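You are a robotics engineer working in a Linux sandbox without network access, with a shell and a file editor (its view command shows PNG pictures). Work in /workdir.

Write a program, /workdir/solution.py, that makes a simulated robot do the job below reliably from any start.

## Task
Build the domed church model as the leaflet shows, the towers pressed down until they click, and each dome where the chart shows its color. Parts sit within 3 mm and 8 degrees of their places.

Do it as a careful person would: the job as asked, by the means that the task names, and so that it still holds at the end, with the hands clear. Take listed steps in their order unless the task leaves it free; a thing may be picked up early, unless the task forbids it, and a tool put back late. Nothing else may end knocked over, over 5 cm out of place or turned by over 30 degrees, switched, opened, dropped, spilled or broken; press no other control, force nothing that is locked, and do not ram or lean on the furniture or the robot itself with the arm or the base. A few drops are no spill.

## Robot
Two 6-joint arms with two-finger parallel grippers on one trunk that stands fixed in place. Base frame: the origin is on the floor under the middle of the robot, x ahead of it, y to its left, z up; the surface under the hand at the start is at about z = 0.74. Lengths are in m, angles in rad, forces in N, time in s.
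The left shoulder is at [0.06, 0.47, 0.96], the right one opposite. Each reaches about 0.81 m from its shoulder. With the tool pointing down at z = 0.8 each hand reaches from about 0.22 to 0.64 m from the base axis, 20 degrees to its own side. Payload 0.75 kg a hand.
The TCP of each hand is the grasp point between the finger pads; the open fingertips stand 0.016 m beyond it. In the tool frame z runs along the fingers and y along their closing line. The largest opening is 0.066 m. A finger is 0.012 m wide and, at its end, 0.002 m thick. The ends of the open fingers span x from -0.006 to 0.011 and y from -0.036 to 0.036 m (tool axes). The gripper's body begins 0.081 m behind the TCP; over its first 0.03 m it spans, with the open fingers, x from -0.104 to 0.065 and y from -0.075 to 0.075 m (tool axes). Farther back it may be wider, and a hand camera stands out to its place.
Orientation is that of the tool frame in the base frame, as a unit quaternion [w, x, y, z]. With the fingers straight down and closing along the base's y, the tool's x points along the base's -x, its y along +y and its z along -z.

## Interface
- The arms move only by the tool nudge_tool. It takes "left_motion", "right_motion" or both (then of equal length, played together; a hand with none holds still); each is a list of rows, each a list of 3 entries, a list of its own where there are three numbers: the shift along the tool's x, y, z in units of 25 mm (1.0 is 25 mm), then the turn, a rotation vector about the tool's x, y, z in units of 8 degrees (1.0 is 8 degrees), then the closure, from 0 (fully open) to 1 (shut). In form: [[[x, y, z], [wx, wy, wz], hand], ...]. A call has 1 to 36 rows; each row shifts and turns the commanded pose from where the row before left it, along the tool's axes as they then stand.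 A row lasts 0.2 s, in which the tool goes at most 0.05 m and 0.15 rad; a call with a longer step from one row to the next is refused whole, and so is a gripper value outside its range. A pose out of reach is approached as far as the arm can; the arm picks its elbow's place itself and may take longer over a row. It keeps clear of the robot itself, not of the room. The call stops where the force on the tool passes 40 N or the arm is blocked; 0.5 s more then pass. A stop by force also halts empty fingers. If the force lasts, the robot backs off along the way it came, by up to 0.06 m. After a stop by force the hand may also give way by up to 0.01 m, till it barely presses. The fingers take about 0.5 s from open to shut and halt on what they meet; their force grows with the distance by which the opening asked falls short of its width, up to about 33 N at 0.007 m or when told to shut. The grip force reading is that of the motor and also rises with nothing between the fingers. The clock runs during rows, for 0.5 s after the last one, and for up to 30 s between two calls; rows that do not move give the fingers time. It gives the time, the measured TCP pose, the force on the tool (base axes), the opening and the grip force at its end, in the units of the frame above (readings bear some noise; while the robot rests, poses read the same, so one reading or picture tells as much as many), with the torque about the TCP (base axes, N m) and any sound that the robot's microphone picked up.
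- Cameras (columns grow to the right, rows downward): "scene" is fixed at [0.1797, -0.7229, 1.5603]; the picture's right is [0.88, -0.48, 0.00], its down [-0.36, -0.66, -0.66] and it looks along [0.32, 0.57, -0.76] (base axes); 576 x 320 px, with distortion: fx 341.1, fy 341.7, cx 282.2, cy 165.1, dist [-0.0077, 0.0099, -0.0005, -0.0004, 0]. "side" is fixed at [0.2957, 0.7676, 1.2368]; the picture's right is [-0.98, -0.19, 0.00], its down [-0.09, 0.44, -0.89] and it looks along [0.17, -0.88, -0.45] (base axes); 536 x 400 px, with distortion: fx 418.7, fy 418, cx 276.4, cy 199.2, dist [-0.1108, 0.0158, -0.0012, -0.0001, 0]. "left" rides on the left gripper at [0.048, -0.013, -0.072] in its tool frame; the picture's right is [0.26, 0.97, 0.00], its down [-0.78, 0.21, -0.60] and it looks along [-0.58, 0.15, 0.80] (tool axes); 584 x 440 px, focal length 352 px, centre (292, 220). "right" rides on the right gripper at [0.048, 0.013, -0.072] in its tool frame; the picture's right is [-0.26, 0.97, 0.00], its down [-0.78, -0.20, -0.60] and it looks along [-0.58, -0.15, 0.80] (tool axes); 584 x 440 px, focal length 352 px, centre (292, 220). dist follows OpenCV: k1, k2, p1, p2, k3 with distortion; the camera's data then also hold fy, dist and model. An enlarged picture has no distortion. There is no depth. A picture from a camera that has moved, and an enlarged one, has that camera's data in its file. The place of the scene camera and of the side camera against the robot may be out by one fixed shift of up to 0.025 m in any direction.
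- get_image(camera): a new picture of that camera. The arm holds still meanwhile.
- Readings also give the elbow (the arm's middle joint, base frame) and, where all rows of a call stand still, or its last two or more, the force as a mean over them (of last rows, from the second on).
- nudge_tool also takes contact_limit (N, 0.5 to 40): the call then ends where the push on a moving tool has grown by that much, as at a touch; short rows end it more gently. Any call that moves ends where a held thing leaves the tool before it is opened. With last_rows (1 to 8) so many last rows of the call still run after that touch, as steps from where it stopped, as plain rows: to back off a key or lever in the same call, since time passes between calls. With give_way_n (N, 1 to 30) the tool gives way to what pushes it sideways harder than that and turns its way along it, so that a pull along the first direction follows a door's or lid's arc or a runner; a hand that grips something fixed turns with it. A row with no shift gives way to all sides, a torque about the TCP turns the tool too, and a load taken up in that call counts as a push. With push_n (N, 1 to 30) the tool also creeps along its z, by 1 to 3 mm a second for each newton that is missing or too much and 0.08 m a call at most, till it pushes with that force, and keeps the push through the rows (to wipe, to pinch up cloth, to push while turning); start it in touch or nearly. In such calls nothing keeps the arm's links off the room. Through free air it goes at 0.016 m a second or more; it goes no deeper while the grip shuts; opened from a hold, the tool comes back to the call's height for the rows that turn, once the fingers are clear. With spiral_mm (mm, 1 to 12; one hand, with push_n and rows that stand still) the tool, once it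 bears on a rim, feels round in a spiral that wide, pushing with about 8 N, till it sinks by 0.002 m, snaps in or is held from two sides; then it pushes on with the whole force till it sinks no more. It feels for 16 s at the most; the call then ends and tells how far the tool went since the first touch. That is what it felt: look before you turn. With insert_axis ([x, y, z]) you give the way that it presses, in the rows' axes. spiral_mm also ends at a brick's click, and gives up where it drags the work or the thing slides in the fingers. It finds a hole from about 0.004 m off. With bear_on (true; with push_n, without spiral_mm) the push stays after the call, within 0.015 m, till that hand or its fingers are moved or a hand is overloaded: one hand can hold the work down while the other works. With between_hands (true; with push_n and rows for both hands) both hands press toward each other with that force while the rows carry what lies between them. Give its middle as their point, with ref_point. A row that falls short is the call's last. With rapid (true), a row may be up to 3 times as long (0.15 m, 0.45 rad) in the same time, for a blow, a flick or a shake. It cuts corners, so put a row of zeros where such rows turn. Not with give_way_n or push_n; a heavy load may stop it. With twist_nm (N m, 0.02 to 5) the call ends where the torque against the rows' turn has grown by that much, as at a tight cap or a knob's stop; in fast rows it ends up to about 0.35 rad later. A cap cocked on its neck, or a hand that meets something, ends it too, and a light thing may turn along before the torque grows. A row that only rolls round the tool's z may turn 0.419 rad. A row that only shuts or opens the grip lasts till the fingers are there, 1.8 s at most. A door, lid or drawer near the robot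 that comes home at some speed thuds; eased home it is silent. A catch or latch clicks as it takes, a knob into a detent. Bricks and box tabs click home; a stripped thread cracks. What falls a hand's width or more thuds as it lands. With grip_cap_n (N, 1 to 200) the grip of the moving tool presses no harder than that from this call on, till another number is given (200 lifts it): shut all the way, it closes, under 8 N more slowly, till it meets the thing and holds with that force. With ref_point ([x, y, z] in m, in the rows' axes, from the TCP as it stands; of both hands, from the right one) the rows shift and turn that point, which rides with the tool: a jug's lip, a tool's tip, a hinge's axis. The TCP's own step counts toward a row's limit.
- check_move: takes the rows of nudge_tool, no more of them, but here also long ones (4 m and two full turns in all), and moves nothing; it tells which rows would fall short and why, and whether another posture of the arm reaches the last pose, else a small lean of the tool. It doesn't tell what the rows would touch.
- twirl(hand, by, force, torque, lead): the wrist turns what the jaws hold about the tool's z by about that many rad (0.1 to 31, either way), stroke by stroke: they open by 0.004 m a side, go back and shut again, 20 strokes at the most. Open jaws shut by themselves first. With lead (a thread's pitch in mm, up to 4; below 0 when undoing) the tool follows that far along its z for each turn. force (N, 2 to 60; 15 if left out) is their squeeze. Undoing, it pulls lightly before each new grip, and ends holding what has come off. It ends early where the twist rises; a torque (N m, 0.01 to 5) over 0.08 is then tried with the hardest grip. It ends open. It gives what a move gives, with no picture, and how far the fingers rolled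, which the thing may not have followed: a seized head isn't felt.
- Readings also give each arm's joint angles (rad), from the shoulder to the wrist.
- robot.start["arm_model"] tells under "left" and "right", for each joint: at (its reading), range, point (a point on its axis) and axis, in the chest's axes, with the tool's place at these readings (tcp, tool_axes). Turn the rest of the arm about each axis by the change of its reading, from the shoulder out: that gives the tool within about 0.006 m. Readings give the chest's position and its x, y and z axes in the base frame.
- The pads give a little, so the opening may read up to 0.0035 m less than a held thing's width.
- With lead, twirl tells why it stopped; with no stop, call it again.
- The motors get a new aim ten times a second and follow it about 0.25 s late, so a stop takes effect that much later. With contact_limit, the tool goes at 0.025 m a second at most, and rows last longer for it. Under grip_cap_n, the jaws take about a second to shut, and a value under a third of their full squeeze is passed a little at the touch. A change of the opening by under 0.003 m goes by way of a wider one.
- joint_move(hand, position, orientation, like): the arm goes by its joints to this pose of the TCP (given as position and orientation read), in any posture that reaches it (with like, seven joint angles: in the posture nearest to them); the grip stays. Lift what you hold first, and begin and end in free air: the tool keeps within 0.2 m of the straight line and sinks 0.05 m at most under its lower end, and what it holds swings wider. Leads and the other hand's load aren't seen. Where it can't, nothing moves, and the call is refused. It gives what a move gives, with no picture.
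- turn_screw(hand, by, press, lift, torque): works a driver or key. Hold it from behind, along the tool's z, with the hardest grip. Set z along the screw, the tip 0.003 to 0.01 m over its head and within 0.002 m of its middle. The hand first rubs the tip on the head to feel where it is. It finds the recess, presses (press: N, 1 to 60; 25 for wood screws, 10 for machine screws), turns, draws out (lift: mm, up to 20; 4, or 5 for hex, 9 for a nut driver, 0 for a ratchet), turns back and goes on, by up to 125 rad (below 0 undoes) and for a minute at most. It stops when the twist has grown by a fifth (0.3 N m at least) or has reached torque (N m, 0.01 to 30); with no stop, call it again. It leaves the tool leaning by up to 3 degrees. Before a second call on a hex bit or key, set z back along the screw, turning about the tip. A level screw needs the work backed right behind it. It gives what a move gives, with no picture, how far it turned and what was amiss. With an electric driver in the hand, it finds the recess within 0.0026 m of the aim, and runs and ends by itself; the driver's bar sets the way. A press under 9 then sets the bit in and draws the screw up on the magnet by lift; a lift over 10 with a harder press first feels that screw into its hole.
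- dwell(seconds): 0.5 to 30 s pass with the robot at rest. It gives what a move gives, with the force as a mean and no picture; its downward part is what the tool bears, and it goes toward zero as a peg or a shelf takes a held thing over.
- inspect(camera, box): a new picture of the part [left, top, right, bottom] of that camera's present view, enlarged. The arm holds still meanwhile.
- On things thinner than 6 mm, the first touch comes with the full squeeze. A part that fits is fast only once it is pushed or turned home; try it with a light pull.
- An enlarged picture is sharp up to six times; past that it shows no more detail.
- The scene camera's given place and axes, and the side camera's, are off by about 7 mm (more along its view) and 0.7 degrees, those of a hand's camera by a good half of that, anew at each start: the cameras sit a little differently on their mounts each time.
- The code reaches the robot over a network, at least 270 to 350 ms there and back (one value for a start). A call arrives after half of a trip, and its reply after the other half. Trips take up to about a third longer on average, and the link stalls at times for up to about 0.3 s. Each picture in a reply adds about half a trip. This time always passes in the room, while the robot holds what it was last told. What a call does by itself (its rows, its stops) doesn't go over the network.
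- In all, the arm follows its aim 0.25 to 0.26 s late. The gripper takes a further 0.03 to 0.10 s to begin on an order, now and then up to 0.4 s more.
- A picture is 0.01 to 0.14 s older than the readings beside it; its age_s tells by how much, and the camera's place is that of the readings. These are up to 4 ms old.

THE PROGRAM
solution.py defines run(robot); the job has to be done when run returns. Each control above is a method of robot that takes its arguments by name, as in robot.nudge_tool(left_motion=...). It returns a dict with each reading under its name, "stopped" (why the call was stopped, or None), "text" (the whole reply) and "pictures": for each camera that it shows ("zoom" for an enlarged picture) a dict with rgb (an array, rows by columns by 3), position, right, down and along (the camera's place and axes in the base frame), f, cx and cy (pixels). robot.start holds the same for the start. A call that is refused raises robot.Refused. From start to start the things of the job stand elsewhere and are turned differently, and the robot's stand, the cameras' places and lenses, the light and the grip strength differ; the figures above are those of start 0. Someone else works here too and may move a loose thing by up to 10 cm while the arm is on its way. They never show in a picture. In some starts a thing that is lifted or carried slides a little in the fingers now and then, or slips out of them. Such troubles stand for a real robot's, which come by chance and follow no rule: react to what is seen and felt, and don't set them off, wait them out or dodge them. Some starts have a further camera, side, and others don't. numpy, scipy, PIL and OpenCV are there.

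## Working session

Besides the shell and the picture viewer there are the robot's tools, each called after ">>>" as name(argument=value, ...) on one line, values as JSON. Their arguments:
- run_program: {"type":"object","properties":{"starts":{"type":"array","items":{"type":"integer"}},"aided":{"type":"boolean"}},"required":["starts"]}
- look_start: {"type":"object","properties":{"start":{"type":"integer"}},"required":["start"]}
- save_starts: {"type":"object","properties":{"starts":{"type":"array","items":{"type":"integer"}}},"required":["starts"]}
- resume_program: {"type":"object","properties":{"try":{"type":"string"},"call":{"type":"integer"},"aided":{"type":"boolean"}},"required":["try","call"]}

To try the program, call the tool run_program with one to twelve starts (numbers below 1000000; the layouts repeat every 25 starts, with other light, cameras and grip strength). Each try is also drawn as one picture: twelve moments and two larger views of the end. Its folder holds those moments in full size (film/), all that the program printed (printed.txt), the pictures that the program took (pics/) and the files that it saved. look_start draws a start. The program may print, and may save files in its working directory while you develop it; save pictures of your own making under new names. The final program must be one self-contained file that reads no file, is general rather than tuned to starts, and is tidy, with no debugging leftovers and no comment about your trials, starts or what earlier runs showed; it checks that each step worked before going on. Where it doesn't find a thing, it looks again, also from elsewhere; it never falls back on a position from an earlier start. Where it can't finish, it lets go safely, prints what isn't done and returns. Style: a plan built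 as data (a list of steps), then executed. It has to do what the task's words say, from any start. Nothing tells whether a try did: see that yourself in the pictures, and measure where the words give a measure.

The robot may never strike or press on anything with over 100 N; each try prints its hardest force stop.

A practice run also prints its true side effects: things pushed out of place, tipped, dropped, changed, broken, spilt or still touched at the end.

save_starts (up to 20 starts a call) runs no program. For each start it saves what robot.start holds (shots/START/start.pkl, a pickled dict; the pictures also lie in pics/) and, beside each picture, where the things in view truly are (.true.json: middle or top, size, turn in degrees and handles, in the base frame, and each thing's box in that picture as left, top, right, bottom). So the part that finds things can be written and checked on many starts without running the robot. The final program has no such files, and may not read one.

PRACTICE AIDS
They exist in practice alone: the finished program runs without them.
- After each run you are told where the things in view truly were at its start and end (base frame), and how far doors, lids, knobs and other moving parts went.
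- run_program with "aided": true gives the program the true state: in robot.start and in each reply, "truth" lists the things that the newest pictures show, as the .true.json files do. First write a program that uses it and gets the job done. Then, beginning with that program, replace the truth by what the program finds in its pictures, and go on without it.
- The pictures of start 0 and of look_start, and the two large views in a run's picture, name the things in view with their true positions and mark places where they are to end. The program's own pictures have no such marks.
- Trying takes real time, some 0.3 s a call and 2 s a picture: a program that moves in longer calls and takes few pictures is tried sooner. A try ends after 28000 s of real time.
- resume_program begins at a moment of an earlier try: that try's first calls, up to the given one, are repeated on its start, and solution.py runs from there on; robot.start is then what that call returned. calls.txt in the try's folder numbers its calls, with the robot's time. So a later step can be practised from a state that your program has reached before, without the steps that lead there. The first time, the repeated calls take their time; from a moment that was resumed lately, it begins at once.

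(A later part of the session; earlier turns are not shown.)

>>> run_program(starts=[1,2,3,5,7,15], aided=true)

```text
start 1: the program ran to its end; ended at 172 s after 65 calls; force stops 0; side effects: church turret is still touched; picture: runs/025_start1/film.png
truly, at the start (base frame, m): church model base middle [0.515, -0.129, 0.763], turned -91.0 degrees; small dome middle [0.339, -0.395, 0.766], turned 101.0 degrees; small dome middle [0.511, 0.185, 0.766], turned -140.0 degrees; small dome middle [0.487, -0.318, 0.766], turned 173.0 degrees; small dome middle [0.36, 0.218, 0.766], turned 87.0 degrees; large dome middle [0.623, 0.166, 0.77], turned -137.0 degrees; large dome middle [0.545, -0.414, 0.77], turned 92.0 degrees; large dome middle [0.345, -0.016, 0.77], turned -3.0 degrees; large dome middle [0.594, -0.337, 0.77], turned 126.0 degrees; tent spire middle [0.675, -0.276, 0.773], turned 15.0 degrees; top dome middle [0.44, -0.455, 0.763], turned -141.0 degrees; model tree middle [0.345, 0.13, 0.762], turned -117.0 degrees; short tower middle [0.607, 0.098, 0.767], turned -53.0 degrees; short tower middle [0.535, -0.471, 0.767], turned 30.0 degrees; short tower middle [0.394, 0.053, 0.767], turned 99.0 degrees; short tower middle [0.339, -0.119, 0.767], turned -78.0 degrees
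truly, at the end (base frame, m): church model base middle [0.515, -0.129, 0.763], turned -91.0 degrees; small dome middle [0.339, -0.395, 0.766], turned 101.0 degrees; small dome middle [0.511, 0.185, 0.766], turned -140.0 degrees; small dome middle [0.487, -0.318, 0.766], turned 173.0 degrees; small dome middle [0.36, 0.218, 0.766], turned 87.0 degrees; large dome middle [0.623, 0.166, 0.77], turned -137.0 degrees; large dome middle [0.545, -0.414, 0.77], turned 92.0 degrees; large dome middle [0.345, -0.016, 0.77], turned -3.0 degrees; large dome middle [0.594, -0.337, 0.77], turned 126.0 degrees; tent spire middle [0.675, -0.276, 0.773], turned 15.0 degrees; top dome middle [0.44, -0.455, 0.763], turned -141.0 degrees; model tree middle [0.345, 0.13, 0.762], turned -117.0 degrees; short tower middle [0.607, 0.098, 0.767], turned -53.0 degrees; short tower middle [0.535, -0.471, 0.767], turned 30.0 degrees; short tower middle [0.394, 0.053, 0.767], turned 99.0 degrees; short tower middle [0.595, -0.077, 0.82], turned -91.0 degrees
built 0 pics 21 real 145s  172 TROUBLE a pose is out of the arm's reach #20 last scores [0.59, 0.34, 0.57] Not done: a pose is out of the arm's reach

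start 2: the program ran to its end; ended at 1596 s after 650 calls; force stops 0; side effects: church tree is still touched; picture: runs/025_start2/film.png
truly, at the start (base frame, m): church model base middle [0.545, -0.072, 0.763], turned 93.0 degrees; small dome middle [0.672, -0.329, 0.766], turned 149.0 degrees; small dome middle [0.645, 0.161, 0.766], turned 55.0 degrees; small dome middle [0.423, -0.427, 0.766], turned -148.0 degrees; small dome middle [0.326, -0.008, 0.766], turned 76.0 degrees; large dome middle [0.503, 0.18, 0.77], turned -50.0 degrees; large dome middle [0.483, -0.271, 0.77], turned -39.0 degrees; large dome middle [0.346, 0.095, 0.77], turned 13.0 degrees; large dome middle [0.351, -0.253, 0.77], turned -71.0 degrees; tent spire middle [0.376, -0.331, 0.773], turned 17.0 degrees; top dome middle [0.289, -0.286, 0.763], turned 93.0 degrees; model tree middle [0.712, 0.221, 0.762], turned -16.0 degrees; short tower middle [0.565, 0.13, 0.767], turned -94.0 degrees; short tower middle [0.565, -0.277, 0.767], turned -180.0 degrees; short tower middle [0.454, 0.241, 0.767], turned 3.0 degrees; short tower middle [0.425, -0.28, 0.767], turned 88.0 degrees
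truly, at the end (base frame, m): church model base middle [0.545, -0.072, 0.763], turned 93.0 degrees; small dome middle [0.672, -0.329, 0.766], turned 149.0 degrees; small dome middle [0.645, 0.161, 0.766], turned 55.0 degrees; small dome middle [0.609, -0.121, 0.846], turned -77.0 degrees; small dome middle [0.326, -0.008, 0.766], turned 76.0 degrees; large dome middle [0.503, 0.18, 0.77], turned -50.0 degrees; large dome middle [0.483, -0.271, 0.77], turned -39.0 degrees; large dome middle [0.346, 0.095, 0.77], turned 13.0 degrees; large dome middle [0.605, -0.051, 0.872], turned -33.0 degrees; tent spire middle [0.535, -0.055, 0.892], turned 48.0 degrees; top dome middle [0.535, -0.055, 0.939], turned 135.0 degrees; model tree middle [0.644, -0.168, 0.801], turned -65.0 degrees; short tower middle [0.565, 0.13, 0.767], turned -94.0 degrees; short tower middle [0.609, -0.121, 0.802], turned -177.0 degrees; short tower middle [0.454, 0.241, 0.767], turned 3.0 degrees; short tower middle [0.425, -0.28, 0.767], turned 88.0 degrees
built 6 pics 140 real 1259s 1014 TROUBLE the orange dome is not where it was #87 last scores [0.68, 0.33, 0.03] 1146 TROUBLE the orange dome is not where it was #104 last scores [0.7, 0.3, 0.03] 1595 TROUBLE a pose is out of the arm's reach #139 last scores [0.39, 0.37, 0.26] Not done: a pose is out of the arm's reach

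start 3: the program ran to its end; ended at 913 s after 389 calls; force stops 0; side effects: none; picture: runs/025_start3/film.png
truly, at the start (base frame, m): church model base middle [0.514, -0.242, 0.763], turned 84.0 degrees; small dome middle [0.354, -0.477, 0.766], turned -119.0 degrees; small dome middle [0.632, -0.044, 0.766], turned 156.0 degrees; small dome middle [0.373, -0.617, 0.766], turned -14.0 degrees; small dome middle [0.483, 0.048, 0.766], turned -179.0 degrees; large dome middle [0.315, -0.139, 0.77], turned -94.0 degrees; large dome middle [0.711, -0.488, 0.77], turned -74.0 degrees; large dome middle [0.312, -0.038, 0.77], turned -92.0 degrees; large dome middle [0.687, -0.315, 0.77], turned -24.0 degrees; tent spire middle [0.475, -0.558, 0.773], turned 159.0 degrees; top dome middle [0.693, -0.436, 0.763], turned 92.0 degrees; model tree middle [0.398, 0.138, 0.762], turned -98.0 degrees; short tower middle [0.557, 0.064, 0.767], turned -112.0 degrees; short tower middle [0.33, -0.301, 0.767], turned -64.0 degrees; short tower middle [0.543, 0.14, 0.767], turned 79.0 degrees; short tower middle [0.381, -0.562, 0.767], turned -25.0 degrees
truly, at the end (base frame, m): church model base middle [0.515, -0.242, 0.763], turned 84.0 degrees; small dome middle [0.354, -0.477, 0.766], turned -119.0 degrees; small dome middle [0.632, -0.044, 0.766], turned 156.0 degrees; small dome middle [0.373, -0.617, 0.766], turned -14.0 degrees; small dome middle [0.585, -0.162, 0.846], turned 154.0 degrees; large dome middle [0.315, -0.139, 0.77], turned -94.0 degrees; large dome middle [0.711, -0.488, 0.77], turned -74.0 degrees; large dome middle [0.312, -0.038, 0.77], turned -92.0 degrees; large dome middle [0.577, -0.231, 0.872], turned -7.0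 degrees; tent spire middle [0.508, -0.224, 0.892], turned 173.0 degrees; top dome middle [0.508, -0.224, 0.939], turned 155.0 degrees; model tree middle [0.669, -0.479, 0.755], turned -180.0 degrees; short tower middle [0.557, 0.064, 0.767], turned -112.0 degrees; short tower middle [0.585, -0.162, 0.802], turned -96.0 degrees; short tower middle [0.543, 0.14, 0.767], turned 79.0 degrees; short tower middle [0.381, -0.562, 0.767], turned -25.0 degrees
built 7 pics 67 real 735s  913 TROUBLE stopped in row 25 (right hand): the held thing left the tool; the commanded pose is now the measured one #66 last scores [0.66, 0.65, 0.52] Not done: stopped in row 25 (right hand): the held thing left the tool; the commanded pose is now the measured one

start 5: the program ran to its end; ended at 1339 s after 542 calls; force stops 0; side effects: none; picture: runs/025_start5/film.png
truly, at the start (base frame, m): church model base middle [0.53, 0.005, 0.763], turned -90.0 degrees; small dome middle [0.655, -0.361, 0.766], turned -74.0 degrees; small dome middle [0.314, 0.141, 0.766], turned 130.0 degrees; small dome middle [0.494, -0.334, 0.766], turned 87.0 degrees; small dome middle [0.619, 0.224, 0.766], turned -112.0 degrees; large dome middle [0.349, 0.073, 0.77], turned -154.0 degrees; large dome middle [0.403, -0.232, 0.77], turned -123.0 degrees; large dome middle [0.517, 0.194, 0.77], turned -114.0 degrees; large dome middle [0.335, -0.282, 0.77], turned 107.0 degrees; tent spire middle [0.628, -0.293, 0.773], turned -116.0 degrees; top dome middle [0.562, -0.42, 0.763], turned 49.0 degrees; model tree middle [0.441, 0.222, 0.762], turned -86.0 degrees; short tower middle [0.343, 0.345, 0.767], turned 15.0 degrees; short tower middle [0.355, -0.065, 0.767], turned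 103.0 degrees; short tower middle [0.319, -0.006, 0.767], turned 100.0 degrees; short tower middle [0.321, -0.35, 0.767], turned -173.0 degrees
truly, at the end (base frame, m): church model base middle [0.531, 0.005, 0.763], turned -90.0 degrees; small dome middle [0.609, 0.057, 0.846], turned -3.0 degrees; small dome middle [0.314, 0.141, 0.766], turned 130.0 degrees; small dome middle [0.494, -0.334, 0.766], turned 87.0 degrees; small dome middle [0.619, 0.224, 0.766], turned -112.0 degrees; large dome middle [0.609, -0.013, 0.872], turned -165.0 degrees; large dome middle [0.403, -0.232, 0.77], turned -123.0 degrees; large dome middle [0.517, 0.194, 0.77], turned -114.0 degrees; large dome middle [0.335, -0.282, 0.77], turned 107.0 degrees; tent spire middle [0.539, -0.013, 0.892], turned -90.0 degrees; top dome middle [0.539, -0.013, 0.939], turned 49.0 degrees; model tree middle [0.439, 0.11, 0.776], turned -101.0 degrees; short tower middle [0.343, 0.345, 0.767], turned 15.0 degrees; short tower middle [0.609, 0.057, 0.802], turned 135.0 degrees; short tower middle [0.319, -0.006, 0.767], turned 100.0 degrees; short tower middle [0.321, -0.35, 0.767], turned -173.0 degrees
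built 8 pics 93 real 1112s  608 TROUBLE the yellow dome is not where it was #41 last scores [0.39, 0.41, 0.0]

start 7: the program ran to its end; ended at 730 s after 296 calls; force stops 0; side effects: church dome blue is still touched; picture: runs/025_start7/film.png
truly, at the start (base frame, m): church model base middle [0.537, -0.015, 0.763], turned -1.0 degrees; small dome middle [0.333, -0.1, 0.766], turned 127.0 degrees; small dome middle [0.322, 0.006, 0.766], turned -127.0 degrees; small dome middle [0.364, -0.339, 0.766], turned -152.0 degrees; small dome middle [0.388, 0.282, 0.766], turned -100.0 degrees; large dome middle [0.354, 0.211, 0.77], turned -41.0 degrees; large dome middle [0.408, -0.213, 0.77], turned 5.0 degrees; large dome middle [0.457, 0.278, 0.77], turned 72.0 degrees; large dome middle [0.575, -0.221, 0.77], turned 77.0 degrees; tent spire middle [0.431, -0.294, 0.773], turned -23.0 degrees; top dome middle [0.595, -0.325, 0.763], turned 68.0 degrees; model tree middle [0.473, 0.177, 0.762], turned -128.0 degrees; short tower middle [0.628, 0.146, 0.767], turned 42.0 degrees; short tower middle [0.521, -0.259, 0.767], turned -179.0 degrees; short tower middle [0.647, 0.316, 0.767], turned -76.0 degrees; short tower middle [0.526, -0.35, 0.767], turned 22.0 degrees
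truly, at the end (base frame, m): church model base middle [0.536, -0.015, 0.763], turned -1.0 degrees; small dome middle [0.333, -0.1, 0.766], turned 127.0 degrees; small dome middle [0.625, 0.062, 0.846], turned -76.0 degrees; small dome middle [0.364, -0.339, 0.766], turned -152.0 degrees; small dome middle [0.388, 0.282, 0.766], turned -100.0 degrees; large dome middle [0.354, 0.211, 0.77], turned -41.0 degrees; large dome middle [0.408, -0.213, 0.77], turned 5.0 degrees; large dome middle [0.624, -0.007, 0.921], turned 31.0 degrees; large dome middle [0.575, -0.221, 0.77], turned 77.0 degrees; tent spire middle [0.431, -0.294, 0.773], turned -23.0 degrees; top dome middle [0.595, -0.325, 0.763], turned 68.0 degrees; model tree middle [0.473, 0.177, 0.762], turned -128.0 degrees; short tower middle [0.625, 0.062, 0.802], turned 44.0 degrees; short tower middle [0.521, -0.259, 0.767], turned -179.0 degrees; short tower middle [0.647, 0.316, 0.767], turned -76.0 degrees; short tower middle [0.526, -0.35, 0.767], turned 22.0 degrees
built 4 pics 51 real 611s  729 TROUBLE the base is not where it was #50 last scores [0.31, 0.3, 0.0] Not done: the base is not where it was

start 15: the program ran to its end; ended at 785 s after 305 calls; force stops 0; side effects: church dome red is still touched; picture: runs/025_start15/film.png
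truly, at the start (base frame, m): church model base middle [0.583, 0.171, 0.763], turned -89.0 degrees; small dome middle [0.639, -0.293, 0.766], turned -170.0 degrees; small dome middle [0.406, 0.412, 0.766], turned -9.0 degrees; small dome middle [0.364, -0.121, 0.766], turned 112.0 degrees; small dome middle [0.324, 0.352, 0.766], turned -72.0 degrees; large dome middle [0.327, 0.177, 0.77], turned -171.0 degrees; large dome middle [0.645, -0.214, 0.77], turned -12.0 degrees; large dome middle [0.535, 0.388, 0.77], turned -130.0 degrees; large dome middle [0.398, -0.311, 0.77], turned -75.0 degrees; tent spire middle [0.449, -0.018, 0.773], turned -109.0 degrees; top dome middle [0.566, -0.321, 0.763], turned 169.0 degrees; model tree middle [0.323, 0.28, 0.762], turned -82.0 degrees; short tower middle [0.459, 0.378, 0.767], turned 11.0 degrees; short tower middle [0.514, -0.262, 0.767], turned -43.0 degrees; short tower middle [0.486, 0.465, 0.767], turned 155.0 degrees; short tower middle [0.566, -0.041, 0.767], turned 105.0 degrees
truly, at the end (base frame, m): church model base middle [0.584, 0.17, 0.763], turned -89.0 degrees; small dome middle [0.639, -0.293, 0.766], turned -170.0 degrees; small dome middle [0.664, 0.085, 0.846], turned 15.0 degrees; small dome middle [0.364, -0.121, 0.766], turned 112.0 degrees; small dome middle [0.324, 0.352, 0.766], turned -72.0 degrees; large dome middle [0.666, 0.153, 0.884], turned 177.0 degrees; large dome middle [0.645, -0.214, 0.77], turned -12.0 degrees; large dome middle [0.535, 0.388, 0.77], turned -130.0 degrees; large dome middle [0.398, -0.311, 0.77], turned -75.0 degrees; tent spire middle [0.449, -0.018, 0.773], turned -109.0 degrees; top dome middle [0.566, -0.321, 0.763], turned 169.0 degrees; model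 tree middle [0.323, 0.28, 0.762], turned -82.0 degrees; short tower middle [0.459, 0.378, 0.767], turned 11.0 degrees; short tower middle [0.514, -0.262, 0.767], turned -43.0 degrees; short tower middle [0.664, 0.085, 0.802], turned -178.0 degrees; short tower middle [0.566, -0.041, 0.767], turned 105.0 degrees
built 4 pics 64 real 651s  132 TROUBLE the short tower is not where it was #16 last scores [0.0, 0.0, 0.0]  784 TROUBLE the base is not where it was #63 last scores [0.25, 0.25, 0.2] Not done: the base is not where it was
```

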